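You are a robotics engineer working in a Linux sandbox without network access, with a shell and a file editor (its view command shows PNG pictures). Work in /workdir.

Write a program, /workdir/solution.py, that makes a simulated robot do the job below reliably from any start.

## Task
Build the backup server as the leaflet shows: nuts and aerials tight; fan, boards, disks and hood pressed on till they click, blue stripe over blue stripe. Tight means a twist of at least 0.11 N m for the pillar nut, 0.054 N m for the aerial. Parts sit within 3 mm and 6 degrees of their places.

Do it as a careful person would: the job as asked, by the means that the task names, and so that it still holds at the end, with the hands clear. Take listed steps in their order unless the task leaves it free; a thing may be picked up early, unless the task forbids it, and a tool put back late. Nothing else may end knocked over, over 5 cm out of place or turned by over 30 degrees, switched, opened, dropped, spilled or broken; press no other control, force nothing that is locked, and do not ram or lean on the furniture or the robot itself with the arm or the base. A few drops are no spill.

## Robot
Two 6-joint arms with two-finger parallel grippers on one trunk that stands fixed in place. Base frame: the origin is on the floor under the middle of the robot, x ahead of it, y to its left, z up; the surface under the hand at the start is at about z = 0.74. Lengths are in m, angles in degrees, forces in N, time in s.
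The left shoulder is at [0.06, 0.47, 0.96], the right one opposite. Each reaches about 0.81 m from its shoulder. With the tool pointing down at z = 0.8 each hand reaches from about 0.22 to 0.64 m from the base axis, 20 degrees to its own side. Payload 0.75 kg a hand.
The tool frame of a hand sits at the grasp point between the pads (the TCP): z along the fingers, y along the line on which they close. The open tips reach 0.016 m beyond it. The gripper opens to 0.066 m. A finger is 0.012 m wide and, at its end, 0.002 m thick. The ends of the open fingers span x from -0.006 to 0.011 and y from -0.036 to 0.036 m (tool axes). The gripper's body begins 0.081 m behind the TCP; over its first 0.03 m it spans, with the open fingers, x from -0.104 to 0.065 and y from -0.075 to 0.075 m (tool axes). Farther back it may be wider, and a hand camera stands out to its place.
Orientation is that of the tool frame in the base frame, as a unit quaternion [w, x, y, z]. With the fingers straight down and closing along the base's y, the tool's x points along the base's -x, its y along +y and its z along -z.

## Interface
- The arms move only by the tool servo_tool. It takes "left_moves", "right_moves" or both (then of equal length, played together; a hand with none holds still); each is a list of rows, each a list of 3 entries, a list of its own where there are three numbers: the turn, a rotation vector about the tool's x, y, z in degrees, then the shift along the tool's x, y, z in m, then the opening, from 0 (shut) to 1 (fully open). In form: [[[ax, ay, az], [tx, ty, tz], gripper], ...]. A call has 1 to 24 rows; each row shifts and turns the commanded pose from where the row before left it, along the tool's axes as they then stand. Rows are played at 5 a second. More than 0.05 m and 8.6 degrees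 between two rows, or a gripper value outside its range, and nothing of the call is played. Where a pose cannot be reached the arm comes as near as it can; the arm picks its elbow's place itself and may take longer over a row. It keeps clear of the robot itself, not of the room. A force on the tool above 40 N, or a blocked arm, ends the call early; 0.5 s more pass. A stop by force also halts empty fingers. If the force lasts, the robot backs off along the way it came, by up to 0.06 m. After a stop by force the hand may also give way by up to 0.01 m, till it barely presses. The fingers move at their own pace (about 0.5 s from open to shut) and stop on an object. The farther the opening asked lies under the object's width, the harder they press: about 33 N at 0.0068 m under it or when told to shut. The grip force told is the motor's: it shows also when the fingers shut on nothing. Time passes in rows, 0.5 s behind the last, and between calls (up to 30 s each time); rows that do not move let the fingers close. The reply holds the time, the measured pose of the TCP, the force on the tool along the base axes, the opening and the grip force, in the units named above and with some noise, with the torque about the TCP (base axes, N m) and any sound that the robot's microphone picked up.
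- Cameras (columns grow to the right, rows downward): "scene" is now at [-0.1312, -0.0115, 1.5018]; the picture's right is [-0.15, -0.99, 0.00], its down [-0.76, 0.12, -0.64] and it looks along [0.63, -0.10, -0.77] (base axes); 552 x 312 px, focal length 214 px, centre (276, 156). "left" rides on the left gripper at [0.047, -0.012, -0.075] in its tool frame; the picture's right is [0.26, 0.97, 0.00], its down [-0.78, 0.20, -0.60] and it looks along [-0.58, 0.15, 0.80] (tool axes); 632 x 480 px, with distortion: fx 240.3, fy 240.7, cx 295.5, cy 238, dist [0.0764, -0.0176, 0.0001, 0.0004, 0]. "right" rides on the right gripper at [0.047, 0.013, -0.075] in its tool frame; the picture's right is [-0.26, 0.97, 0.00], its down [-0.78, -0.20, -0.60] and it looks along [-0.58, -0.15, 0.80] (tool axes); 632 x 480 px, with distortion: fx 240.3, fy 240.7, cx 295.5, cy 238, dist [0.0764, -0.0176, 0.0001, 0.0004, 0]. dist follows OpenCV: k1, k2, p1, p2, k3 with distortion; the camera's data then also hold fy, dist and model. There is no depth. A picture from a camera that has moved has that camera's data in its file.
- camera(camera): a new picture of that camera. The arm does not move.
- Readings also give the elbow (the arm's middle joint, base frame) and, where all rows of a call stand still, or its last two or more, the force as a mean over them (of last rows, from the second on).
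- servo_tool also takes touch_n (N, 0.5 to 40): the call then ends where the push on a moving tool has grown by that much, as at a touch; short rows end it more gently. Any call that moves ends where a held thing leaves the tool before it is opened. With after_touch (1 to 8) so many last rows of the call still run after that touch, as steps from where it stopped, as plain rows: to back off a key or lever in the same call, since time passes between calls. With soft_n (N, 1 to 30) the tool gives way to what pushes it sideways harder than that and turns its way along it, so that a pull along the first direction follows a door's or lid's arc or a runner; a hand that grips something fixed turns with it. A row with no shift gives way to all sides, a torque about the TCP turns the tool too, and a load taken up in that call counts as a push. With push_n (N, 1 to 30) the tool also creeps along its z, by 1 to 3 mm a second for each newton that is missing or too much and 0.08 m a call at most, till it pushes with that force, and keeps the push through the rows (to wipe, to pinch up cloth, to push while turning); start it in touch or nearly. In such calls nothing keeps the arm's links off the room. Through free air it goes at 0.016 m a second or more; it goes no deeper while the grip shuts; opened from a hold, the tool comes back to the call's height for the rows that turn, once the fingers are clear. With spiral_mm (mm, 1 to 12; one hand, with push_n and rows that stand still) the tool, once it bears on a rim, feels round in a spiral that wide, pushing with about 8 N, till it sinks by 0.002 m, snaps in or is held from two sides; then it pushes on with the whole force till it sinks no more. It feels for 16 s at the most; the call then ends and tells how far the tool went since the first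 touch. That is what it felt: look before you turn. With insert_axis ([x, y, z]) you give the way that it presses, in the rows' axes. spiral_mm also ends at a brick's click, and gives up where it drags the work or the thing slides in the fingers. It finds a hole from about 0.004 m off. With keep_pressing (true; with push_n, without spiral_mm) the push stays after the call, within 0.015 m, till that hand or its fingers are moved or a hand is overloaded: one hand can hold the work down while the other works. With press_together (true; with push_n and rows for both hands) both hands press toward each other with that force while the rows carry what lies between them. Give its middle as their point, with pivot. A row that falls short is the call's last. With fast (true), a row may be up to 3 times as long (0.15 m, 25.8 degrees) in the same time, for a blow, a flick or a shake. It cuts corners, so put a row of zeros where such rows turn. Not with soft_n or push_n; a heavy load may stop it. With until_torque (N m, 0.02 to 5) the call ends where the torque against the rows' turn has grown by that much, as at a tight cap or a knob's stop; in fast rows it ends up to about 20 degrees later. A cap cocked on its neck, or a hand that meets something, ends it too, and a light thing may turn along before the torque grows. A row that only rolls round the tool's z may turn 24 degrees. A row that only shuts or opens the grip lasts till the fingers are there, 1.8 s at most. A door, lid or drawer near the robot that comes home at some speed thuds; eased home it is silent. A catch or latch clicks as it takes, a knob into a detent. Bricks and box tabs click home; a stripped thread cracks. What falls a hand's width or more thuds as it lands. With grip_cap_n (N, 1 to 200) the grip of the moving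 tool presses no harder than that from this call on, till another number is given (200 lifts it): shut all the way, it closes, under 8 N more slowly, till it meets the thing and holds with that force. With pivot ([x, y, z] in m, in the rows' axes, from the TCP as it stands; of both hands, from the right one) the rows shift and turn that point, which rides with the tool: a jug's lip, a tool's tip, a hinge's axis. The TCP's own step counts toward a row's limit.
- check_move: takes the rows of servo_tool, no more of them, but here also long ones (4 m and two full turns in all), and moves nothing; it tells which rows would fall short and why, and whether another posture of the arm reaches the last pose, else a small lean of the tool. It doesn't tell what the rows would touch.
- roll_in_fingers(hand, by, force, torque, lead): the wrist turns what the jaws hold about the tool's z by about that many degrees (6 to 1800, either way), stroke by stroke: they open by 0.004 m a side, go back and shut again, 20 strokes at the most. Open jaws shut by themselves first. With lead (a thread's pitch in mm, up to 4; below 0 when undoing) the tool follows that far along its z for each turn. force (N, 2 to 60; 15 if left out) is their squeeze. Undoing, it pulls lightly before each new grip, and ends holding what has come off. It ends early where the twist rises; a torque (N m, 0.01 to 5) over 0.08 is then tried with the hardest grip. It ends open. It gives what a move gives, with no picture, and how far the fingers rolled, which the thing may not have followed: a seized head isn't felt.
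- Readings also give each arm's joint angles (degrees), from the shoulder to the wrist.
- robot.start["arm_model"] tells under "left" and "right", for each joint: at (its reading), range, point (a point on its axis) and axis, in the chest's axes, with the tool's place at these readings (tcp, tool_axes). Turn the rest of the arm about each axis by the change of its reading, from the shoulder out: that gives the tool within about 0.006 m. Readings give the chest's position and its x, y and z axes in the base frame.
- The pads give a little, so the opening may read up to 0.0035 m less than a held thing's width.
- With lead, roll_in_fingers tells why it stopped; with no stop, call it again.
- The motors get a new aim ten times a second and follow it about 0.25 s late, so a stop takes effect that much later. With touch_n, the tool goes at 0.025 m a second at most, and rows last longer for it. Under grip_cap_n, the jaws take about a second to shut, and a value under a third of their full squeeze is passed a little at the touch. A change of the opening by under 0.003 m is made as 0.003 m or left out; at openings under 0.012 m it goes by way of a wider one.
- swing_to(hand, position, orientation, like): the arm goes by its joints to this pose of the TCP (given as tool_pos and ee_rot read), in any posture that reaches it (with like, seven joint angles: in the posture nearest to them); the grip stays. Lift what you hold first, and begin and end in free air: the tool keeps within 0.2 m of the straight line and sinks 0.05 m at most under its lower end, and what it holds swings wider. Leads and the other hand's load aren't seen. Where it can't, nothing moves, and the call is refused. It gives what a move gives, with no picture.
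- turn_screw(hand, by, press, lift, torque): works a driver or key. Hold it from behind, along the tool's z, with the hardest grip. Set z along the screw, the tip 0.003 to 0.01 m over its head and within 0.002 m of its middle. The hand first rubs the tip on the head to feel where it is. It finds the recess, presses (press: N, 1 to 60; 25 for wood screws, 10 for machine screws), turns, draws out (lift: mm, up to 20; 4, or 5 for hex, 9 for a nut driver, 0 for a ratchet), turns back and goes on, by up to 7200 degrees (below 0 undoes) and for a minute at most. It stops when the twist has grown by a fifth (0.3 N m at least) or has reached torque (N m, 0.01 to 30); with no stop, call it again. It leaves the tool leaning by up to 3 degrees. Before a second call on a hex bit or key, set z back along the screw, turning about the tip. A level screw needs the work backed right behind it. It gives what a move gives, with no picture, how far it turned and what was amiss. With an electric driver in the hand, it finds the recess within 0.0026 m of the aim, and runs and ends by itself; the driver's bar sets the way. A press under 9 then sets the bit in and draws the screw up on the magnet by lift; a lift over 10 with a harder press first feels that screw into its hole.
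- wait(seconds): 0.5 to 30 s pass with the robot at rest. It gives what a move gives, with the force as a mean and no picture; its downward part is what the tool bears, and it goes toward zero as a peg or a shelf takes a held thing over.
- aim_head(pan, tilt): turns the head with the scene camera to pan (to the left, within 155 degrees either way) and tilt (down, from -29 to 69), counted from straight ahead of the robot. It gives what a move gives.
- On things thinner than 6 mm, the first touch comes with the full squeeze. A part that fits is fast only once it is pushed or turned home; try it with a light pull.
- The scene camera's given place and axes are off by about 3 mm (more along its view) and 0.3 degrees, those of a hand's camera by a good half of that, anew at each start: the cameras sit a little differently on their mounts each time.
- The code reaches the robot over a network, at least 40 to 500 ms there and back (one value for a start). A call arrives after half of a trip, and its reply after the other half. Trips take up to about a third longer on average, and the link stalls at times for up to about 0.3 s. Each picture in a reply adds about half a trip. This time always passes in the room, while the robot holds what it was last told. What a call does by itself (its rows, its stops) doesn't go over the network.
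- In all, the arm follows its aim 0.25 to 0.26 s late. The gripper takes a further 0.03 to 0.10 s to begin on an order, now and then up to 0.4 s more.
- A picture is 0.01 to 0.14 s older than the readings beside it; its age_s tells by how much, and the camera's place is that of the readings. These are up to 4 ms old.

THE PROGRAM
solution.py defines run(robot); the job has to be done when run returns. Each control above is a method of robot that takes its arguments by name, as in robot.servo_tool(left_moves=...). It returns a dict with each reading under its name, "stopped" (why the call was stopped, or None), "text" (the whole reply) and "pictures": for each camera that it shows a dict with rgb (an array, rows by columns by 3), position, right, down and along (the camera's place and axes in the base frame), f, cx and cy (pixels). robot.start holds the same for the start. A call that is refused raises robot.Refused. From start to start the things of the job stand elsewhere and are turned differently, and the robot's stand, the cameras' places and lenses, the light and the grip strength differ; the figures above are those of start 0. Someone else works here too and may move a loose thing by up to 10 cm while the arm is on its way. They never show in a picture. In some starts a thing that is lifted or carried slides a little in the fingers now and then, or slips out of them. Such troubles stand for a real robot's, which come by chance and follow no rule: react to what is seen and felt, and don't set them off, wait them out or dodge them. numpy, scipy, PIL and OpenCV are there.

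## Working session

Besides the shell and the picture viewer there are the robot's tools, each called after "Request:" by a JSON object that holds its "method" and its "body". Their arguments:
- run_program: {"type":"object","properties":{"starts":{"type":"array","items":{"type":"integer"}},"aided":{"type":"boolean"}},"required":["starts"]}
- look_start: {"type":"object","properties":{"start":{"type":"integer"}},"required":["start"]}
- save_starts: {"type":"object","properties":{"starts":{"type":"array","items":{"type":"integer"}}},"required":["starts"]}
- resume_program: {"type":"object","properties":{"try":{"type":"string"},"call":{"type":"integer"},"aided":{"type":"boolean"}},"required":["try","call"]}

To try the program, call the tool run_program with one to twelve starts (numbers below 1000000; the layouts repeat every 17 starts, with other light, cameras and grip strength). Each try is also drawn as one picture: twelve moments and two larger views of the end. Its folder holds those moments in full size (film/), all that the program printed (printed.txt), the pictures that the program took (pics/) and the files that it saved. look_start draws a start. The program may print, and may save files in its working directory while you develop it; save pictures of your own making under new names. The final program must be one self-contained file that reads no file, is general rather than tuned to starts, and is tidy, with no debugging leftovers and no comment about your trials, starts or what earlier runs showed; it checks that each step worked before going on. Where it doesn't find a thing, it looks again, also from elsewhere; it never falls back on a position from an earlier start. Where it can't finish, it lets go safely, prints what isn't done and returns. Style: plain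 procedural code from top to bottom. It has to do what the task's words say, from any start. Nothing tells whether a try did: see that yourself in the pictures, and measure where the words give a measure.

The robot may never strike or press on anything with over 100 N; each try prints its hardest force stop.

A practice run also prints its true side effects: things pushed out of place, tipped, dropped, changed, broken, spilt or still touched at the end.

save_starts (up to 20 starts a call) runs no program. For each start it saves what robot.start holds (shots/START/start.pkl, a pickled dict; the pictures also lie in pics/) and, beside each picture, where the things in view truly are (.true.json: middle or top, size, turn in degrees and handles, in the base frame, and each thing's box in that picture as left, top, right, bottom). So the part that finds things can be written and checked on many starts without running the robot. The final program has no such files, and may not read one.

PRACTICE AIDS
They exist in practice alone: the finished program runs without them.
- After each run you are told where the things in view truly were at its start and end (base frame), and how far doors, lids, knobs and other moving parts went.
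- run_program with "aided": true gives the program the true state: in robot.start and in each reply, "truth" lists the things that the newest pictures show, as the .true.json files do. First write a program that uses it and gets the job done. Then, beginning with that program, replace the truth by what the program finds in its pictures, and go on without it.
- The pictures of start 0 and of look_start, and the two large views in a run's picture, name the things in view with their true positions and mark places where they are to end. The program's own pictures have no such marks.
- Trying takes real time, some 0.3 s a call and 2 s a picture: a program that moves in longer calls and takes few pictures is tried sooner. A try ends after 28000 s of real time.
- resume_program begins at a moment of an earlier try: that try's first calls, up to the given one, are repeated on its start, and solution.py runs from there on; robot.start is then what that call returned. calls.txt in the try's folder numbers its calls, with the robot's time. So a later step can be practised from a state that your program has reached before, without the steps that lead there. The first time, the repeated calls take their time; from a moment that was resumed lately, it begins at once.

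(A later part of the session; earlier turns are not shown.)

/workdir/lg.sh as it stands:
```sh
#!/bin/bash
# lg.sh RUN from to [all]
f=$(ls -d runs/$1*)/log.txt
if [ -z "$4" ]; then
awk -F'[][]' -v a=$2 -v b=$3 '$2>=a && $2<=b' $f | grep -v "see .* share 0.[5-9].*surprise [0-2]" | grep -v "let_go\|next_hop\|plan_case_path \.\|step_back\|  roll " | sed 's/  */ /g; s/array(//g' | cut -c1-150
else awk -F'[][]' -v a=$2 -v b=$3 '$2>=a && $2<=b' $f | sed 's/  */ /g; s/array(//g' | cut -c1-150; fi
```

```bash
cd /workdir && ./lg.sh 067_start165 100 212 | cut -c1-200 | head -70; cat src/40_arms.py src/42_room.py
```

```text
[103] draw_case done 35s ([ 0.5, 0.2, -0. , 0. , 0. , 0.4]), 'true [0.461, 0.132, 0.757] yaw 40.0 tilt 0 est-true [-5. 2. 0.]')
[103] pick left processor [301 35 761 -86 0] lean 0 w 38 at [0. 0. 2.]
[113] pick done 9s ('F [-1.4 2.8 1.3] T [-0.1 -0.02 0.05] w 36.4 sq 31', [-0.2, 0. , -0.2, 0. , -0.1, 0. ]))
[115] held processor [ 0. 0.1 -0.4 0.1 -0.8 0.1] true [0.305, 0.036, 0.794] yaw -86.0 tilt 0 est-true [-5. 2. -0.]
[115] line_up left [-33 0 17 0 0] 0.006500000000000001 False
[119] held processor [ 0.2 0.2 -0.4 0.1 -1.1 0. ] true [0.436, 0.112, 0.796] yaw 40.0 tilt 1 est-true [-6. 1. -1.]
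[121] held processor [ 0.4 0.2 -0.5 0.1 -1.3 0.1] true [0.436, 0.112, 0.769] yaw 40.0 tilt 2 est-true [-7. 1. -1.]
[122] line_up done 13s [ 0.4 0.2 -0.5 0.1 -1.3 0.1]
[123] push to 0.0 2N -> [ 0.5 -0.9 0.3] [-0.1 0.1 0.1] F [-1.4 0.8 4.5] T [ 0.17 0.04 -0.01] w 36.4 sq 31
[124] push to 0.0 5N -> [-0.3 -1. -0.4] [ 0.1 0.2 -0.1] F [-2.8 3. 8.6] T [0.09 0.05 0.07] w 36.4 sq 31
[128] BUILT processor True calls 97 real 162 true [0.436, 0.111, 0.76] yaw 40.0 tilt 0 est-true [-6. 1. -0.]
[128] CHECKPOINT done processor call 128
[128] pick left heat sink [ 261 198 740 -176 0] lean 0 w 46 at [ 0. 0. 14.]
[132] see heat sink False share 0.07 n 580 surprise 0.5 [-0.4 -0.4 -0.1 -0. -0. 0.2]
[132] see heat sink False share 0.08 n 554 surprise 1.2 [-0.7 -3.3 -0.3 0. 0. 0.9]
[132] see heat sink False share 0.09 n 583 surprise 1.3 [ -0.4 -10. -0.2 -0. -0. 0.7]
[132] lose heat sink
[132] PRINT Setback with the heat sink: the heat sink is not where it was
[132] CHECKPOINT setback1 call 132
[159] find_small heat sink .
[159] find_small done 6s (None, [238., 271., 740.]), np.float64(1.0), 'true [0.244, 0.269, 0.753] yaw -172.0 tilt 0 est-true [-6. 2. -0.]')
[159] PRINT Setback with the heat sink: no grip leads the heat sink to its seat
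[159] CHECKPOINT setback2 call 159
[159] plan_case_path done 10s 
[159] draw_case .
[159] pick left case [456 135 740 40 0] lean 0 w 16 at [45. 0. 22.]
[167] pick done 9s ('F [ 1.5 -0.5 4.7] T [0.2 0.12 0.11] w 16.1 sq 31', [-0.1, 0. , -0.6, -0. , -0.1, -0. ]))
[169] see case True share 0.48 n 700 surprise 0.4 [ 0.3 -0.4 -0.4 0.1 -0.1 0.1]
[169] see case False share 0.48 n 696 surprise 0.1 [-0. 0. 0. -0. 0. -0.]
[169] carrying [438.9 143.1 741.2 44.9 -0.1 0.4] [-0.5 0.2 -0.3 -0.1 0. -0.1] load 5.0 F [ 8.4 -5.5 -11. ] T [ 0.24 -0.18 -0.04] w 16.1 sq 31 true [0.
[171] see case True share 0.48 n 689 surprise 0.0 [-0. 0. 0.1 0. 0. 0. ]
[171] see case False share 0.48 n 695 surprise 0.1 [ 0. -0. -0. 0. 0. 0.]
[171] carrying [440.4 144.2 742. 45.2 -0. 0.4] [-0.5 0.2 -0.3 -0.1 0. -0.1] load 5.0 F [ -0.1 -0.3 -11.8] T [ 0.12 -0.3 0. ] w 16.1 sq 31 true [0.446,
[176] draw_case done 20s ([-1. , -2.1, -0. , -0. , 0. , -0.3]), 'true [0.445, 0.143, 0.757] yaw 45.0 tilt 0 est-true [-5. 2. 0.]')
[176] PRINT Setback with the heat sink: no grip leads the heat sink to its seat
[176] CHECKPOINT setback3 call 176
[176] PRINT Setback with the heat sink: no grip leads the heat sink to its seat
[176] CHECKPOINT setback4 call 176
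[176] plan_case_path done 5s 
[176] draw_case .
[176] pick left case [440 145 740 45 0] lean 0 w 16 at [45. 0. 22.]
[185] pick done 8s ('F [-0.5 0. -0.7] T [-0.13 -0.12 -0.1 ] w 16.1 sq 31', [ 0.3, 0. , 1. , 0. , -0.1, 0. ]))
[187] see case True share 0.49 n 698 surprise 0.2 [ 0.2 -0.2 0.1 -0.3 0. 0.1]
[187] see case False share 0.49 n 702 surprise 0.0 [ 0. -0. 0. -0. -0. 0.]
[187] carrying [446.4 139.9 740.5 40.7 -0.2 -0. ] [ 0.2 0.2 0.9 0. -0.4 -0.1] load 5.0 F [-1.1 3.5 -0.2] T [ 0.25 0.28 -0.02] w 16.1 sq 30 true [0.452
[189] see case True share 0.49 n 705 surprise 0.1 [ 0.1 -0. -0.2 0. -0.1 0. ]
[189] see case False share 0.49 n 695 surprise 0.1 [-0. -0. 0. -0. 0. -0.]
[189] carrying [444.7 137.3 741.7 40.1 0. -0. ] [ 0.2 0.2 0.9 -0.1 -0.4 -0.1] load 5.0 F [-0.1 1.2 -9.7] T [ 0.08 -0.36 -0.08] w 16.1 sq 31 true [0.45
[194] draw_case done 19s ([ 1.4, -2. , -0. , 0. , 0. , -0.2]), 'true [0.451, 0.135, 0.757] yaw 40.0 tilt 0 est-true [-6. 2. 0.]')
[194] PRINT Setback with the heat sink: no grip leads the heat sink to its seat
[194] CHECKPOINT setback5 call 194
[194] PRINT Setback with the heat sink: no grip leads the heat sink to its seat
[194] CHECKPOINT setback6 call 194
[194] plan_case_path done 4s 
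[194] draw_case .
[194] pick left case [445 137 740 41 0] lean 0 w 16 at [45. 0. 22.]
[202] pick done 7s ('F [ 2.5 -2. 5.7] T [ 0.04 0.36 -0.02] w 16.1 sq 32', [ 0.4, 0. , -1. , 0. , -0. , 0. ]))
[204] see case True share 0.48 n 696 surprise 0.4 [ 0.2 -0.4 -0.5 0. -0.1 -0.1]
[204] see case False share 0.48 n 693 surprise 0.0 [ 0. -0. -0. -0. -0. -0.]
[204] carrying [444. 146.9 741.5 50.6 -0. 0.4] [-0.2 0.2 -0.6 -0.1 -0. 0.1] load 5.0 F [ 7.2 -6.2 -11. ] T [ 0.22 -0.18 -0.06] w 16.1 sq 31 true [0.45
[206] see case True share 0.47 n 699 surprise 0.0 [ 0. -0. -0. -0. -0.1 0. ]
[206] see case False share 0.47 n 693 surprise 0.1 [ 0. 0. -0. 0. 0. 0.]
[206] carrying [444.1 146.4 742.8 50.7 0.1 0.4] [-0.2 0.2 -0.6 -0.2 -0. 0.1] load 5.0 F [ 1.3 -0.2 -11.7] T [ 0.15 -0.28 0.07] w 16.1 sq 31 true [0.45
[211] draw_case done 18s ([-0.8, -2.4, -0. , -0. , 0. , -0.2]), 'true [0.449, 0.146, 0.757] yaw 51.0 tilt 0 est-true [-5. 1. 0.]')
[211] PRINT Setback with the heat sink: no grip leads the heat sink to its seat
[211] CHECKPOINT setback7 call 211
[211] PRINT Setback with the heat sink: no grip leads the heat sink to its seat
[211] CHECKPOINT setback8 call 211


# ---------------------------------------------------------------- moving the arms

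# The joints sag under gravity and have a dead band, so each aim is set beyond its goal by both.
SAG = np.array([[0, 0, 0], [-2.5, -2.1, -0.55], [0, -2.0, -0.5], [0, 0, -2.6], [0, 0, -2.6], [0, 0, 0]]) * DEG
DEAD_BAND = np.array([0.32, 0.15, 0.35, 0.1, 0.07, 0.26]) * DEG
BAND_PER_SAG = np.array([0, 0.55, 0, 0, 0, 0])
FULL_WIDTH = 0.066
LEVERS = np.array([1, 1, 1, 0.05, 0.05, 0.05])

ARMS = {}
SESSION = {}


class Trouble(Exception):
    """A step did not go as it should."""


class OutOfReach(Trouble):
    """A step cannot be done where things now stand."""


def lose(name):
    """Breaks off the step, so that this thing and what it stands on are looked for before the next try."""
    SESSION["astray"] |= {name, root_of(name) if name in NODES else name}
    raise Trouble("the " + name + " is not where it was")


def listen(reply):
    SESSION["heard"] += "".join(line for line in reply.get("text", "").splitlines() if "heard" in line)
    return reply


def take_readings(reply):
    for hand in HANDS:
        joints = np.delete(reply[hand + "_joint angles"], 2) * DEG * JOINT_SIGNS[hand]
        slope = jacobian(hand, joints)[:3] * 0.035 * DEG
        gap = reply[hand + "_tool_pos"] - tool_pose(hand, joints)[:3, 3]
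        joints += slope.T @ np.linalg.solve(slope @ slope.T + (0.08 * MM) ** 2 * np.eye(3), gap) * 0.035 * DEG
        ARMS[hand].update(joints=joints, width=reply[hand + "_width"], squeeze=reply[hand + "_grasp_force"],
                          force=np.array(reply[hand + "_wrist_force"]), torque=np.array(reply[hand + "_wrist_torque"]))
        stand_at(hand, joints)
    return listen(reply)


def sag(hand, joints):
    frames = joint_frames(hand, joints)
    elbow, wrist, tcp = frames[2][:3, 3], frames[3][:3, 3], apply(frames[5], HAND_LENGTH * Z)
    links = np.array([elbow - SHOULDERS[hand], wrist - elbow, tcp - wrist])
    axes = np.array([T[:3, :3] @ axis for T, axis in zip(frames, JOINT_AXES)])
    return (SAG * (axes @ np.cross(links, -Z).T)).sum(1)


def yielding(hand, joints, wrench):
    """How far the aims must lie beyond the joints for the tool to exert this force and torque."""
    return jacobian(hand, joints).T @ wrench / STIFFNESS


def on_part(hand, joints, force):
    """The wrench at the TCP that puts this force on the middle of the held part."""
    held = held_by(hand)
    lever = tool_pose(hand, joints)[:3, :3] @ NODES[held]["pose"][:3, 3] if held else np.zeros(3)
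    return np.r_[force, np.cross(lever, force)]


def lead(hand, joints, ways):
    """How far each aim must lie beyond its joint to move it this way (-1 or 1), or to leave it at rest (0)."""
    droop = sag(hand, joints) + yielding(hand, joints, on_part(hand, joints, ARMS[hand]["load"] * Z))
    low, high = ARMS[hand]["slack"] + ARMS[hand]["drift"] + droop + np.outer((-1, 1), DEAD_BAND + BAND_PER_SAG * np.abs(droop))
    return (high + low) / 2 + ways * np.maximum(high - low, 0) / 2


def check_hold(hand, stopped):
    name = held_by(hand)
    if name and ("left the tool" in (stopped or "") or ARMS[hand]["width"] < 0.2 * ARMS[hand]["grip"]["width"]):
        ARMS[hand]["load"] = 0.0
        pose = pose_of(name)
        del NODES[name]
        if name == "case":
            note(name, None, flat(pose[0, 3], pose[1, 3], heading(pose)), creep(8, 4))
        lose(name)


def play(hand, rows, aim):
    """Plays rows that end at these joint aims. Gives the reason if the hand was stopped on the way."""
    stopped = None
    while rows and not stopped:
        stopped = take_readings(SESSION["robot"].servo_tool(**{hand + "_moves": rows[:24]}))["stopped"]
        rows = rows[24:]
    ARMS[hand]["aim"] = aim
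    if stopped:
        hold_still(hand)
    check_hold(hand, stopped)
    return stopped


def opening_rows(hand, width):
    """The row that brings the fingers to this width while the hand stands still."""
    if width is None:
        return []
    ARMS[hand]["opening"] = float(np.clip(width / FULL_WIDTH, 0, 1))
    return [[[0, 0, 0], [0, 0, 0], ARMS[hand]["opening"]]]


def set_width(hand, width):
    play(hand, opening_rows(hand, width) * 2, ARMS[hand]["aim"])


def send(hand, aims):
    """Leads the hand through these joint aims."""
    rows = []
    for last, aim in zip([ARMS[hand]["aim"]] + aims, aims):
        whole = to_twist(inverse(tool_pose(hand, last)) @ tool_pose(hand, aim))
        count = 1 + int(max(norm(whole[:3]) / 0.045, norm(whole[3:]) / (8 * DEG), np.abs(aim - last).max() / (9 * DEG)))
        poses = [tool_pose(hand, joints) for joints in np.linspace(last, aim, count + 1)]
        steps = [to_twist(inverse(a) @ b) for a, b in zip(poses, poses[1:])]
        rows += [[(step[3:] / DEG).tolist(), step[:3].tolist(), ARMS[hand]["opening"]] for step in steps]
    return play(hand, rows, aims[-1])


def roll(hand, angle, width=None):
    """Turns the last joint alone to this angle, after bringing the fingers to this width."""
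    aim, rows = ARMS[hand]["aim"], opening_rows(hand, width)
    count = 1 + int(abs(angle - aim[5]) / (23 * DEG))
    rows += [[[0, 0, (angle - aim[5]) / count / DEG], [0, 0, 0], ARMS[hand]["opening"]]] * count
    return play(hand, rows, np.r_[aim[:5], angle])


def ways_between(hand, start, goal):
    return np.sign(goal - start) * (np.abs(goal - start) * norm(jacobian(hand, start).T * LEVERS) > 0.2 * MM)


def aims_between(hand, start, goal, rows):
    """Aims that ease the joints from one posture to another, and rest there for a row."""
    ways = ways_between(hand, start, goal)
    shares = (1 - np.cos(np.linspace(0.5 if rows > 3 else 1.5, np.pi, rows + 1)[1:])) / 2
    return [joints + lead(hand, joints, ways) for joints in start + np.outer(np.r_[shares, 1], goal - start)]


def glide(hand, goal, rows, push=0.0):
    """Moves straight to these joint readings, at the end pushing down with this force if something is in the way."""
    aims = aims_between(hand, ARMS[hand]["joints"], goal, rows)
    if push:
        aims[-1:] = [aims[-1] + yielding(hand, goal, on_part(hand, goal, -push * Z)) * share for share in (0.4, 0.8, 1, 1)]
    return send(hand, aims)


def relax(hand):
    glide(hand, ARMS[hand]["joints"], 1)


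def move(hand, stops, pace=0.03, free=True):
    """Moves by way of these joint readings, with this many metres to a row. In free air it learns from its misses."""
    arm, aims = ARMS[hand], []
    for start, goal in zip([arm["joints"]] + stops, stops):
        way = max(norm(jacobian(hand, (start + goal) / 2)[:3] @ (goal - start)), np.abs(goal - start).max() * 0.3)
        arm["drift"] *= 0.85 * np.exp(-way / 0.1)
        aims += aims_between(hand, start, goal, 2 + int(way / pace))
    if send(hand, aims):
        raise Trouble("the " + hand + " hand met something")
    if free:
        ways, short = ways_between(hand, start, goal), np.clip(goal - arm["joints"], -0.6 * DEG, 0.6 * DEG)
        arm["slack"] += np.where([ways < 0, ways > 0], 0.12 * short, 0.04 * short * np.abs(ways))
        arm["drift"] += 0.4 * short * np.abs(ways)


def settle(hand, goal, tolerance=0.8 * MM, free=True):
    """Brings the joint readings to the goal."""
    for allowed in tolerance * np.linspace(1, 2, 7):
        if norm(jacobian(hand, goal) @ (goal - ARMS[hand]["joints"]) * LEVERS) > allowed:
            move(hand, [goal], 6 * MM, free)


def aim_anew(hand, aim):
    """Sets the joints' aims outright: the sum of many rows strays from them, and a stop loses track of them."""
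    pose = tool_pose(hand, aim)
    x, y, z, w = Rotation.from_matrix(pose[:3, :3]).as_quat()
    like = np.insert(aim * JOINT_SIGNS[hand] / DEG, 2, 0)
    try:
        take_readings(SESSION["robot"].swing_to(hand=hand, position=pose[:3, 3].tolist(), orientation=[w, x, y, z], like=like.tolist()))
    except SESSION["robot"].Refused:
        pass
    ARMS[hand]["aim"] = aim


def hold_still(hand):
    aim_anew(hand, ARMS[hand]["joints"] + lead(hand, ARMS[hand]["joints"], 0))


def wake_arms(robot):
    SESSION.update(robot=robot, heard="", astray=set(), dim=set(), origins={}, misses=[])
    note_hands()
    for hand in HANDS:
        ARMS[hand] = dict(opening=1.0, load=0.0, slack=np.zeros((2, 6)), drift=np.zeros(6))
    take_readings(robot.start)
    for hand in HANDS:
        hold_still(hand)


# ---------------------------------------------------------------- room to move

DECK_FRONT, DECK_TOP = 0.185, 0.836
TIP = np.array([3.3, 0, 16.66]) * MM


def finger_balls():
    """Points on a finger with its pad in y = 0, each with the margin that it is to keep."""
    shares = np.array([0, 0.04, 0.09, 0.15, 0.22, 0.3, 0.4, 0.52, 0.65, 0.8, 1])[:, None]
    edges = (((8.6, 0), (25.5, 1)), ((-1.9, 0), (-24, 5)), ((8.6, 2), (21, 30)), ((-1.9, 2), (-22, 30)), ((3.3, 2), (0, 30)),
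             ((3.3, 0), (0, 0)))
    balls = [np.array([*tip, 16.7, 0]) + shares * (np.array([*root, -45, 2]) - [*tip, 16.7, 0]) for tip, root in edges]
    return np.vstack(balls + [(x, y, z, 7) for x in (-22, 0, 24) for y in (8, 24) for z in (-51, -64, -77)]) * MM


def body_balls():
    """The rail of the fingers, the camera before it, the block behind it, and the wrist."""
    rail = [(x, y, -95, 16) for x in (-14, 0, 14) for y in np.linspace(-64, 64, 9)]
    camera = [(x, y, -84, 13) for x in (38, 54) for y in (-13, 13)]
    block = [(x, y, z, 16) for x in (-93, -74, -55) for y in (-15, 0, 15) for z in (-95, -114)]
    return np.array(rail + camera + block + [(0, 0, -130, 40), (0, 0, -165, 48), (0, 0, -200, 55)], float) * MM


FINGER_BALLS, BODY_BALLS = finger_balls(), body_balls()


def hand_balls(width):
    return np.vstack([(FINGER_BALLS + (0, width / 2, 0, 0)) * (1, side, 1, 1) for side in SIDES] + [BODY_BALLS])


def balls_of(name):
    """Points all over a thing, in its own frame."""
    shape = shape_of(name)
    if "balls" not in shape:
        points = np.vstack([shape["points"]] + [solid_corners(solid) for solid in shape["solids"]])
        pitch = norm(shape["high"] - shape["low"]) / 22
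        points = points[np.unique(np.round(points / pitch), axis=0, return_index=True)[1]]
        shape["balls"] = np.c_[points, np.zeros(len(points))]
    return shape["balls"]


def moved_balls(pose, balls):
    return np.c_[apply(pose, balls[:, :3]), balls[:, 3]]


def shape_gaps(shape, points, within):
    """How far points lie outside a shape; exact only where that is less than `within`."""
    gaps = np.maximum(shape["low"] - points, points - shape["high"]).max(-1)
    near = gaps < within
    gaps[near] = np.maximum.reduceat(points[near] @ shape["planes"][:, :3].T + shape["planes"][:, 3], shape["first"], axis=1).min(1)
    return gaps


def clearance(poses, balls, but=(), table=True, enough=0.03):
    """For each pose, the least gap between these balls and the room, leaving out some things and what rides on them."""
    points = np.einsum("...ij,bj->...bi", poses[..., :3, :3], balls[:, :3]) + poses[..., None, :3, 3]
    x, z = points[..., 0], points[..., 2]
    gaps = np.minimum(np.maximum(x - DECK_FRONT, z - DECK_TOP), 0.8 * (SESSION.get("far", 1) - x) + 0.55 * (z - TABLE_Z))
    gaps = np.minimum(gaps, z - TABLE_Z) if table else gaps
    for name in THINGS:
        if name in NODES and not any(rides_on(name, other) for other in but):
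            gaps = np.minimum(gaps, shape_gaps(shape_of(name), apply(inverse(pose_of(name)), points), enough + balls[:, 3]))
    return np.minimum((gaps - balls[:, 3]).min(-1), enough)


def moving_balls(hand):
    """The hand as it is now, with what it holds."""
    held = held_by(hand)
    return np.vstack([hand_balls(ARMS[hand]["width"])] + ([moved_balls(NODES[held]["pose"], balls_of(held))] if held else []))


def true_poses(hand, readings):
    return np.array([tool_pose(hand, joints + NODES[hand]["offsets"]) for joints in readings]) @ NODES[hand]["pose"]


def raised(hand, joints, height):
    """The posture in which the hand is this much higher, drawn back toward its shoulder as far as its reach demands."""
    pose = tool_pose(hand, joints)
    back = unit((SHOULDERS[hand] - pose[:3, 3]) * (1, 1, 0))
    options = joints_for(hand, frame(p=height * Z + np.outer(np.arange(0, 0.15, 0.005), back)) @ pose)
    options[:, 5] = joints[5] + wrap(options[:, 5] - joints[5])
    return np.clip(options[np.minimum(joint_room(options), 0).argmax()], JOINT_LOW, JOINT_HIGH)


def path_clearance(hand, stops):
    readings = [joints for a, b in zip(stops, stops[1:]) for joints in np.linspace(a, b, 3 + int(np.abs(b - a).max() / (2.5 * DEG)))]
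    return clearance(true_poses(hand, readings), moving_balls(hand), [hand]).min()


def travel(hand, goal):
    """Up, across and down to these joint readings, clear of all that is known; a load is carried no higher than needed."""
    start, balls = ARMS[hand]["joints"], moving_balls(hand)
    ends = true_poses(hand, [start, goal])
    lows = [(apply(pose, balls[:, :3])[:, 2] - balls[:, 3]).min() - TABLE_Z for pose in ends]
    legs = [[start, goal]] if norm(ends[0, :3, 3] - ends[1, :3, 3]) < 0.06 and np.abs(goal - start).max() < 0.5 else []
    legs += [[raised(hand, end, height - low) if low < height - 0.01 else end for end, low in zip((start, goal), lows)]
             for height in ((0.035, 0.06, 0.09) if held_by(hand) else ()) + (0.13, 0.17, 0.21, 0.25)]
    wanted = min(0.8 * clearance(ends, balls, [hand]).min() - 1 * MM, 0.02)
    rooms = np.minimum([path_clearance(hand, [start] + leg + [goal]) for leg in legs], wanted)
    if rooms.max() < min(wanted, 0):
        raise OutOfReach("there is no free way for the " + hand + " hand")
    best = np.argmax((rooms >= min(wanted, 0)) + rooms + 0.2 * np.minimum([path_clearance(hand, leg) for leg in legs], 0.015))
    move(hand, [stop for stop in legs[best] if stop is not start and stop is not goal] + [goal])
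    aim_anew(hand, ARMS[hand]["aim"])


def rise(hand, height):
    move(hand, [raised(hand, ARMS[hand]["joints"], height)], 6 * MM)


def park(hand):
    goal = joints_for(hand, frame(DOWN, (0.28, SHOULDERS[hand][1], 1.04)))
    if np.abs(goal - ARMS[hand]["joints"]).max() > 8 * DEG:
        travel(hand, goal)
```

```bash
cd /workdir && grep -m2 "stopped in row" runs/067_start164/log.txt | cut -c1-400; ls runs/067_start164/ | head -5; ls runs/067_start164/film; sed -n 738,744p runs/067_start164/calls.txt | cut -c1-300; cat src/50_grips.py src/55_case.py
```

```text
[191]    <servo_tool> stopped in row 5 (left hand): the force on the tool passed its limit at 40 N (the readings are from after the stop); the commanded pose is now the measured one []
[741]    <servo_tool> stopped in row 24 (right hand): the force on the tool passed its limit at 40 N (the readings are from after the stop) (hand on the other arm); the commanded pose is now the measured one []
calls.txt
ck_done_disk_1.pkl
ck_done_fan.pkl
ck_done_heat_sink.pkl
ck_done_memory_1.pkl
00_0s.png
01_39s.png
02_99s.png
03_144s.png
04_210s.png
05_352s.png
06_486s.png
07_752s.png
08_880s.png
09_1031s.png
10_1272s.png
11_1476s.png
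738 1341.9 s swing_to
739 1342.1 s camera
740 1343.8 s servo_tool
741 1349.6 s servo_tool
742 1350.5 s swing_to
743 1352.1 s servo_tool
744 1352.5 s camera


# ---------------------------------------------------------------- ways to hold the parts

LEANS = (0, -8, 8, -16, 16, -24, 24, -32, 32, -40, 40)


def pinch(point, axis, width, depth, leans=LEANS, cost=0.0, play=5, fits=32, tip=TIP):
    """Grips at a point of a part (mm) that close along an axis and lean about it, the tips `depth` beyond the point.

    With a lean of up to `fits` degrees, a grip also serves to fit the part.
    """
    grips = []
    for lean in leans:
        for side in SIDES:
            along = turn(axis, lean * DEG) @ (X if axis is Z else -Z)
            pads = frame(np.array([np.cross(side * axis, along), side * axis, along]).T, np.array(point) * MM)
            reach = depth - 4 * abs(np.sin(lean * DEG)) * (fits > 0)
            grips.append(dict(pads=pads, pose=pads @ frame(p=reach * MM * Z - tip), width=width * MM, lean=lean,
                              opening=min(width + 2 * play, 66) * MM, cost=cost, fits=abs(lean) <= fits and axis is not Z))
    return grips


GRIPS = {
    "processor": [grip for axis in (X, Y) for grip in pinch((0, 0, 2.5), axis, 38, 2.2, LEANS[:7])],
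    "heat sink": pinch((0, 0, 14), X, 46.2, 8) + pinch((0, 0, 18), X, 46.2, 4, cost=0.3, play=3),
    "fan": [grip for axis in (X, Y) for grip in pinch((0, 0, 7), axis, 46, 4.5)],
    "nut": (pinch((0, 0, 29), Y, 14.8, 5.5, (0,), fits=0, tip=TIP * Z)
            + pinch((0, 0, 28), Y, 14.8, 4, (-38, -44, -52, -67, -82, -97, -112, -127), fits=0)
            + pinch((0, 0, 28), Y, 14.8, 3, (-33, -44, -82, -120, -131), cost=0.3, play=11, fits=0)
            + pinch((0, 0, 28), Y, 14.8, 3, (-60, -82, -104), cost=0.3, play=2.5, fits=0)
            + pinch((0, 0, 14), Y, 9, 3, (-67, -82, -97), cost=0.3, play=4, fits=0)
            + pinch((0, 0, 12), Y, 9, 1, (-37, -52, -112, -127), cost=0.6, play=8, fits=0)
            + pinch((0, 0, 17), Z, 33.6, 2.5, (0,), cost=0.5, play=4, fits=0)
            + pinch((0, 0, 17), Z, 33.6, 0.5, (-45, -25, 25, 45), cost=0.8, fits=0)),
    "wireless card": pinch((0, 0, 25), Y, 4, 9, play=4),
    "memory": pinch((0, 0, 24), X, 4, 9, play=3.5),
    "disk": pinch((0, 0, 60), X, 10, 10, play=4),
    "hood": [grip for x in (0, -20, 20) for grip in pinch((x, 0, 96), Y, 14, 8, LEANS + (-48, 48), abs(x) / 50, fits=48)],
    "aerial": (pinch((0, 0, 16), Y, 13.6, 7, (0,), play=9, fits=0, tip=TIP * Z)
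               + pinch((0, 0, 14), Y, 13.6, 6, (-20, -30, -40, -50), cost=0.3, play=7, fits=50)
               + pinch((0, 0, 55), Y, 10, 2.5, (-45, -68, -92, -115), fits=0)),
    "peg holder": pinch((-87, 0, 19), Y, 24, 2.5, LEANS[:5], play=4),
    "case": (pinch((45, 0, 21.5), X, 15.8, 7, play=4) + pinch((13, 0, 16.5), X, 9.56, 3, cost=0.3)
             + pinch((77, 0, 23.5), X, 15.8, 6, cost=0.7, play=3.5) + pinch((-79, 0, 16.5), X, 9.56, 3, cost=1.5, play=3.5)
             + [grip for y in (-68.6, 68.6) for grip in pinch((0, y, 17.5), Y, 2, 4, cost=1.5, play=4)]
             + pinch((0, 0, 106.4), Y, 14, 8)),
}
WEIGHTS = {"hood": 2.0, "heat sink": 0.5, "disk": 0.8}
# How far the hand must be able to go straight up from a part on its seat (mm).
HEADROOM = {"hood": 50, "disk": 22, "aerial": 60}


def spins(count):
    return spin(Z, np.arange(count) * 2 * np.pi / count)


def stances(name):
    """The poses that a part may be taken to have when it is gripped, and what each costs.

    A rod looks the same when it is spun, and a lying one swings into line between the closing pads.
    """
    pose = pose_of(name)
    if kind_of(name) not in RODS or holder_of(name):
        return pose[None], np.zeros(1)
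    if abs(pose[2, 2]) > 0.9:
        return pose @ spins(24), np.zeros(24)
    pose = pose @ spin(Z, np.arctan2(pose[2, 1], pose[2, 0]) + np.pi)
    head = shift(*apply(pose, 0.65 * shape_of(name)["high"] * Z))
    roll, skew = np.array([(roll, skew) for roll in (0, -11, 11, -22, 22) for skew in (0, -12, 12, -24, 24, -36, 36)]).T
    return head @ spin(Z, skew * DEG) @ inverse(head) @ pose @ spin(Z, roll * DEG), np.abs(roll) / 40 + np.abs(skew) / 40


def picking_costs(name):
    """The stances of a part where it is now, and the cost of each grip on each."""
    poses, extra = stances(name)
    if holder_of(name):
        return poses, np.array([[[0 if held_by(hand) == name and ARMS[hand]["grip"] is grip else np.inf
                                  for grip in GRIPS[kind_of(name)]] for hand in HANDS]])
    costs = grip_costs(name, poses) + extra[:, None, None]
    for i, grip in enumerate(GRIPS[kind_of(name)] if kind_of(name) in RODS else ()):
        fingers = np.einsum("sij,bj->sbi", inverse(pose_of(name)) @ poses @ grip["pose"], hand_points(grip["opening"]))
        beside = norm((inverse(pose_of(name)) @ poses @ grip["pads"])[:, :2, 3]) > 7 * MM
        costs[beside | (shape_gaps(shape_of(name), fingers[..., :3], 1).min(1) < 2 * MM), :, i] = np.inf
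    return poses, costs


def hand_points(width):
    return hand_balls(width) * (1, 1, 1, 0) + (0, 0, 0, 1)


def seat_of(name):
    """Where a part belongs; where what takes it is not in place yet, where it will belong."""
    base, seat = SEATS[name]
    return (pose_of(base) if base == "case" or in_place(base) else seat_of(base)) @ seat


def seat_turns(name):
    """The turns about its own axis with which a part fits its seat."""
    return spins({"heat sink": 2, "fan": 4, "nut": 24, "aerial": 24}.get(kind_of(name), 1))


def ease(hand, tools):
    """What it costs a hand to work at these poses: more when it leans or is near a limit, and endless beyond."""
    room = joint_room(readings_for(hand, tools))
    give = norm(within_reach(hand, tools)[..., :3, 2] - tools[..., :3, 2]) / DEG
    return np.where(room > 0, 0.9 * (1 - tools[..., 2, 2] ** 2) + 0.4 * np.maximum(1 - room / (12 * DEG), 0) ** 2 + 0.4 * give, np.inf)


def grip_costs(name, poses, wanted=True, headroom=10):
    """The cost of each grip of each hand on a part at each of these poses; endless where it is not to be had."""
    grips = GRIPS[kind_of(name)]
    tools = poses[:, None] @ np.array([grip["pose"] for grip in grips])
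    costs = np.stack([np.maximum(ease(hand, tools), ease(hand, above(tools, headroom * MM))) for hand in HANDS], 1)
    costs += [grip["cost"] for grip in grips] + np.where(wanted, 0, np.inf)
    for i, grip in enumerate(grips):
        balls = hand_balls(grip["opening"])
        live = np.flatnonzero(np.isfinite(costs[:, :, i]).any(1))
        lowest = (tools[live, i, 2, :3] @ balls[:, :3].T - balls[:, 3]).min(1, initial=1) + tools[live, i, 2, 3]
        costs[live[lowest < TABLE_Z - 1.5 * MM], :, i] = np.inf
        live = live[lowest >= TABLE_Z - 1.5 * MM]
        gaps = clearance(tools[live, i], balls, [name], table=False, enough=4 * MM)
        costs[live, :, i] += np.where(gaps > -1 * MM, 0.5 * (1 - gaps / (4 * MM)) ** 2, np.inf)[:, None]
    return costs


def unblocked(name):
    """For each grip on a thing, whether what rides on the thing leaves room for it."""
    return np.array([clearance(pose_of(name) @ grip["pose"], hand_balls(grip["opening"]), table=False) > -1.5 * MM
                     for grip in GRIPS[kind_of(name)]])


def fitting_costs(name):
    kind = kind_of(name)
    return grip_costs(name, seat_of(name) @ seat_turns(name), [grip["fits"] for grip in GRIPS[kind]], HEADROOM.get(kind, 10))


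# ---------------------------------------------------------------- planning a part's way to its seat

def room_map(but, overhang=0.0):
    """For each cell of the table, how far it is from the edges and from all things but these."""
    taken = np.any([covered(name, 0) for name in THINGS if name in NODES and not any(rides_on(name, b) for b in but)], axis=0)
    return np.minimum(SESSION["bare"] + overhang * (SESSION["bare"] > 0), distance_from(taken) - CELL / 2)


def footprint_room(name, poses, room):
    """The least value of a map of the table under a thing, at each of these poses."""
    shape = shape_of(name)
    steps = [np.linspace(low, high, 2 + int((high - low) / 0.022)) for low, high in zip(shape["low"], shape["high"])]
    steps[2] = steps[2][:1] if poses[..., 2, 2].min(initial=1) > 0.99 else steps[2]
    least = np.full(poses.shape[:-2], np.inf)
    for point in np.stack(np.meshgrid(*steps), -1).reshape(-1, 3):
        cell = np.clip(np.round((poses[..., :2, :3] @ point + poses[..., :2, 3] - CELLS[0, 0]) / CELL), 0, np.array(room.shape) - 1)
        least = np.minimum(least, room[cell[..., 0].astype(int), cell[..., 1].astype(int)])
    return least


def resting_places(name, room):
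    """Free places for a part, as poses by spot and by turn, and what each costs."""
    rests = [np.eye(4)] + ([LYING["nut"]] if kind_of(name) == "nut" else [])
    spots = CELLS[::4, ::4][room[::4, ::4] > 0.012]
    spots = spots[np.argsort(-np.minimum(footprint_room(name, frame(p=np.c_[spots, 0 * spots[:, 0]])[:, None] @ spins(8), room).max(1), 0.05)
                             + 0.1 * np.abs(spots[:, 1]))]
    chosen = []
    for spot in spots:
        if all(norm(spot - taken) > 0.02 + 0.1 * abs(spot[1]) for taken in chosen) and len(chosen) < 70:
            chosen.append(spot)
    poses = np.array([shift(*spot, TABLE_Z) @ spins(24) @ rest for spot in chosen for rest in rests])
    gaps = footprint_room(name, poses, room)
    return poses, np.where(gaps > 0.008, 1 + 0.5 * np.maximum(1 - gaps / 0.03, 0) ** 2, np.inf)


def next_hop(name, fitting, room=None):
    """The first hop of the best way to the seat: the part's stance, the hand, the grip and where to leave it.

    That last is None where this grip serves to fit the part. With `room` given, the part is left within it in any case.
    """
    grips, fitting = GRIPS[kind_of(name)], fitting.min(0)
    starts, now = picking_costs(name)
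    direct = togo = fitting + (0 if room is None else np.inf)
    if (now + togo).min() > 1.3 and kind_of(name) not in EDGE_ON:
        poses, tolls = resting_places(name, room_map([name]) if room is None else room)
        tolls += norm(poses[..., :2, 3] - pose_of(name)[:2, 3])
        spins_freely = (kind_of(name) in RODS) & (poses[:, :, 2, 2] > 0.9)
        wanted = np.isfinite(tolls).reshape(-1, 1, 1) & ([grip["cost"] == 0 or grip["fits"] for grip in grips] | np.isfinite(now).any((0, 1)))
        costs = grip_costs(name, poses.reshape(-1, 4, 4), wanted).reshape(*tolls.shape, *fitting.shape)
        togo = fitting
        for _ in range(4):
            onward = np.minimum((costs + togo).min((2, 3)), np.inf if room is None else 9)
            onward = np.where(spins_freely, onward.min(1, keepdims=True), onward)
            via = (costs + (onward + tolls)[..., None, None]).reshape(-1, *fitting.shape)
            togo = np.minimum(fitting, via.min(0))
        togo = np.minimum(direct, via.min(0))
    if not np.isfinite((now + togo).min()):
        raise OutOfReach("no grip leads the " + name + " to its seat")
    stance, hand, grip = np.unravel_index((now + togo).argmin(), now.shape)
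    target = None if togo[hand, grip] == direct[hand, grip] else poses.reshape(-1, 4, 4)[via[:, hand, grip].argmin()]
    return starts[stance], HANDS[hand], grips[grip], target


# ---------------------------------------------------------------- planning where the case is worked on

# What it costs to change the grip on a part by setting it down, and to slide the case once more.
HOP_TOLLS = {"aerial": 2.5, "hood": 30, "wireless card": 30, "memory": 30, "disk": 30}
SLIDE_TOLL = 0.8


def in_case(name):
    """A part's seat in the case's frame."""
    return np.eye(4) if name == "case" else in_case(SEATS[name][0]) @ SEATS[name][1]


def reach_costs(poses, hand, tools):
    """For each pose of the case, how hard it is for a hand to reach the best of these poses over it."""
    wrists = [poses[:, :3, :3] @ apply(tool, -HAND_LENGTH * Z) + poses[:, :3, 3] for tool in tools]
    spare = 0.588 - norm(np.array(wrists) - SHOULDERS[hand]).min(0)
    return np.where(spare > -0.017, 0.5 * np.maximum(1 - spare / 0.025, 0) ** 2 + np.maximum(-spare, 0) / 0.002, 30)


def work_costs(poses, names):
    """For each pose of the case, how hard it is to fit these parts there, going by the arms' reach."""
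    total = np.zeros(len(poses))
    for name in names:
        kind = kind_of(name)
        grips, seats = GRIPS[kind], above(in_case(name), HEADROOM.get(kind, 10) * MM) @ seat_turns(name)[::2 if kind in RODS else 1]
        now, toll = picking_costs(name)[1].min(0), HOP_TOLLS.get(kind, 1.2)
        if now.min() > 1.5 and kind in RODS and pose_of(name)[2, 3] < TABLE_Z + 0.01:
            total += 5 * np.maximum(1 - footprint_room("case", poses, distance_from(covered(name, 0))) / 0.06, 0)
        now = np.minimum(now, np.minimum(toll + now.min(1, keepdims=True), toll + 1.3))
        total += np.min([now[h, i:i + 2].min() + 2 * np.sin(grips[i]["lean"] * DEG) ** 2 + reach_costs(poses, hand, seats @ grips[i]["pose"])
                         for i in range(0, len(grips), 2) if grips[i]["fits"] for h, hand in enumerate(HANDS)], axis=0)
        if kind == "aerial":
            total += np.min([reach_costs(poses, hand, seats[:1] @ grips[0]["pose"]) for hand in HANDS], axis=0)
    return total


def movable_parts():
    """The small parts that lie loose on the table and are not hard to pick up."""
    return [name for name in SEATS if name not in LARGE and NODES[name]["parent"] is None and picking_costs(name)[1].min() < 1.5]


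def blocked(case, name):
    """True if something would be in the way of fitting a part once the case stands at this pose."""
    costs = fitting_costs_at(case, name)
    return not np.isfinite((costs + picking_costs(name)[1].min(0) if kind_of(name) in EDGE_ON else costs).min())


def best_stand(poses, scores, names):
    """The number of the best pose for the case, counting the parts that could not be fitted there."""
    tried = {}
    while len(tried) < 25 and scores.min() < min(tried.values(), default=np.inf):
        best = scores.argmin()
        tried[best] = scores[best] + sum(6 * 0.8 ** i * blocked(poses[best], name) for i, name in enumerate(names))
        scores = np.where(np.abs((poses - poses[best]) * (0.1, 0.1, 0, 1)).max((1, 2)) < 0.012, np.inf, scores)
    return min(tried, key=tried.get)


def plan_case_path(names, stay_toll=-SLIDE_TOLL):
    """The poses through which to slide the case to the best place for fitting these parts."""
    start, first, loose = pose_of("case"), (36, 28, 0), movable_parts()
    grid = np.stack(np.meshgrid(start[0, 3] + np.arange(-36, 17) * 0.008, start[1, 3] + np.arange(-28, 29) * 0.008,
                                heading(start) + np.arange(72) * 5 * DEG, indexing="ij"), -1)
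    poses = frame(turn(Z, grid[..., 2]), np.concatenate([grid[..., :2], np.full_like(grid[..., 2:], TABLE_Z)], -1))
    gaps = footprint_room("case", poses, room_map(["case"] + loose + list(HANDS), 0.012))
    tolls = np.where(gaps >= np.clip(gaps[first], 0.001, 0.006), 0.03 + 0.2 * np.maximum(1 - gaps / 0.016, 0) ** 2, np.inf)
    tolls[[0, -1]] = tolls[:, [0, -1]] = np.inf
    in_way, free = np.zeros(tolls.shape), np.isfinite(tolls)
    for name in loose:
        in_way[free] += footprint_room("case", poses[free], np.where(covered(name, 0.016), 0.0, 1.0)) == 0
    tolls += 0.02 * in_way
    spent, before = np.full(tolls.shape, np.inf), None
    spent[first] = 0
    moves = [(axis, way) for axis in range(3) for way in SIDES]
    while not np.array_equal(spent, before):
        before = spent
        for axis, way in moves:
            spent = np.minimum(spent, np.roll(spent, way, axis) + tolls * (1.5 if axis == 2 else 1))
    open_nodes = np.argwhere(np.isfinite(spent))
    index = tuple(open_nodes.T)
    scores = spent[index] + 0.7 * in_way[index] + 10 * np.minimum(tolls[index], 0.25) + work_costs(poses[index], names)
    scores += np.where(spent[index] == 0, stay_toll, max(stay_toll, 0) * (spent[index] < 0.1))
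    path = [open_nodes[best_stand(poses[index], scores, names)]]
    while spent[tuple(path[0])] > 0:
        around = [(path[0] + way * np.eye(3, dtype=int)[axis]) % spent.shape for axis, way in moves]
        path.insert(0, min(around, key=lambda node: spent[tuple(node)]))
    path = grid[tuple(np.array(path).T)]
    path[:, 2] = np.unwrap(path[:, 2])
    for _ in range(6):
        path[1:-1] = (path[:-2] + 2 * path[1:-1] + path[2:]) / 4
    return np.array([flat(*node) for node in path])


def room_beside(path):
    """For each cell of the table, how far it is from the way of the case."""
    return distance_from(np.any([covered("case", 0, pose) for pose in path], axis=0))


def fitting_costs_at(case, name):
    """The costs of fitting a part once the case stands at this pose."""
    here, NODES["case"]["pose"] = NODES["case"]["pose"], case
    costs = fitting_costs(name)
    NODES["case"]["pose"] = here
    return costs


def case_grip_costs(path):
    """The cost of each grip of each hand on the case along this path; endless where a fitted part is in the way."""
    grips = GRIPS["case"]
    free = unblocked("case") & [(grip["pads"][2, 3] > 0.1) == in_place("hood") for grip in grips]
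    costs = grip_costs("case", path, free) + [np.sin(grip["lean"] * DEG) ** 2 for grip in grips]
    return costs + np.array([[np.inf if held_by(hand) else 0] for hand in HANDS])
```

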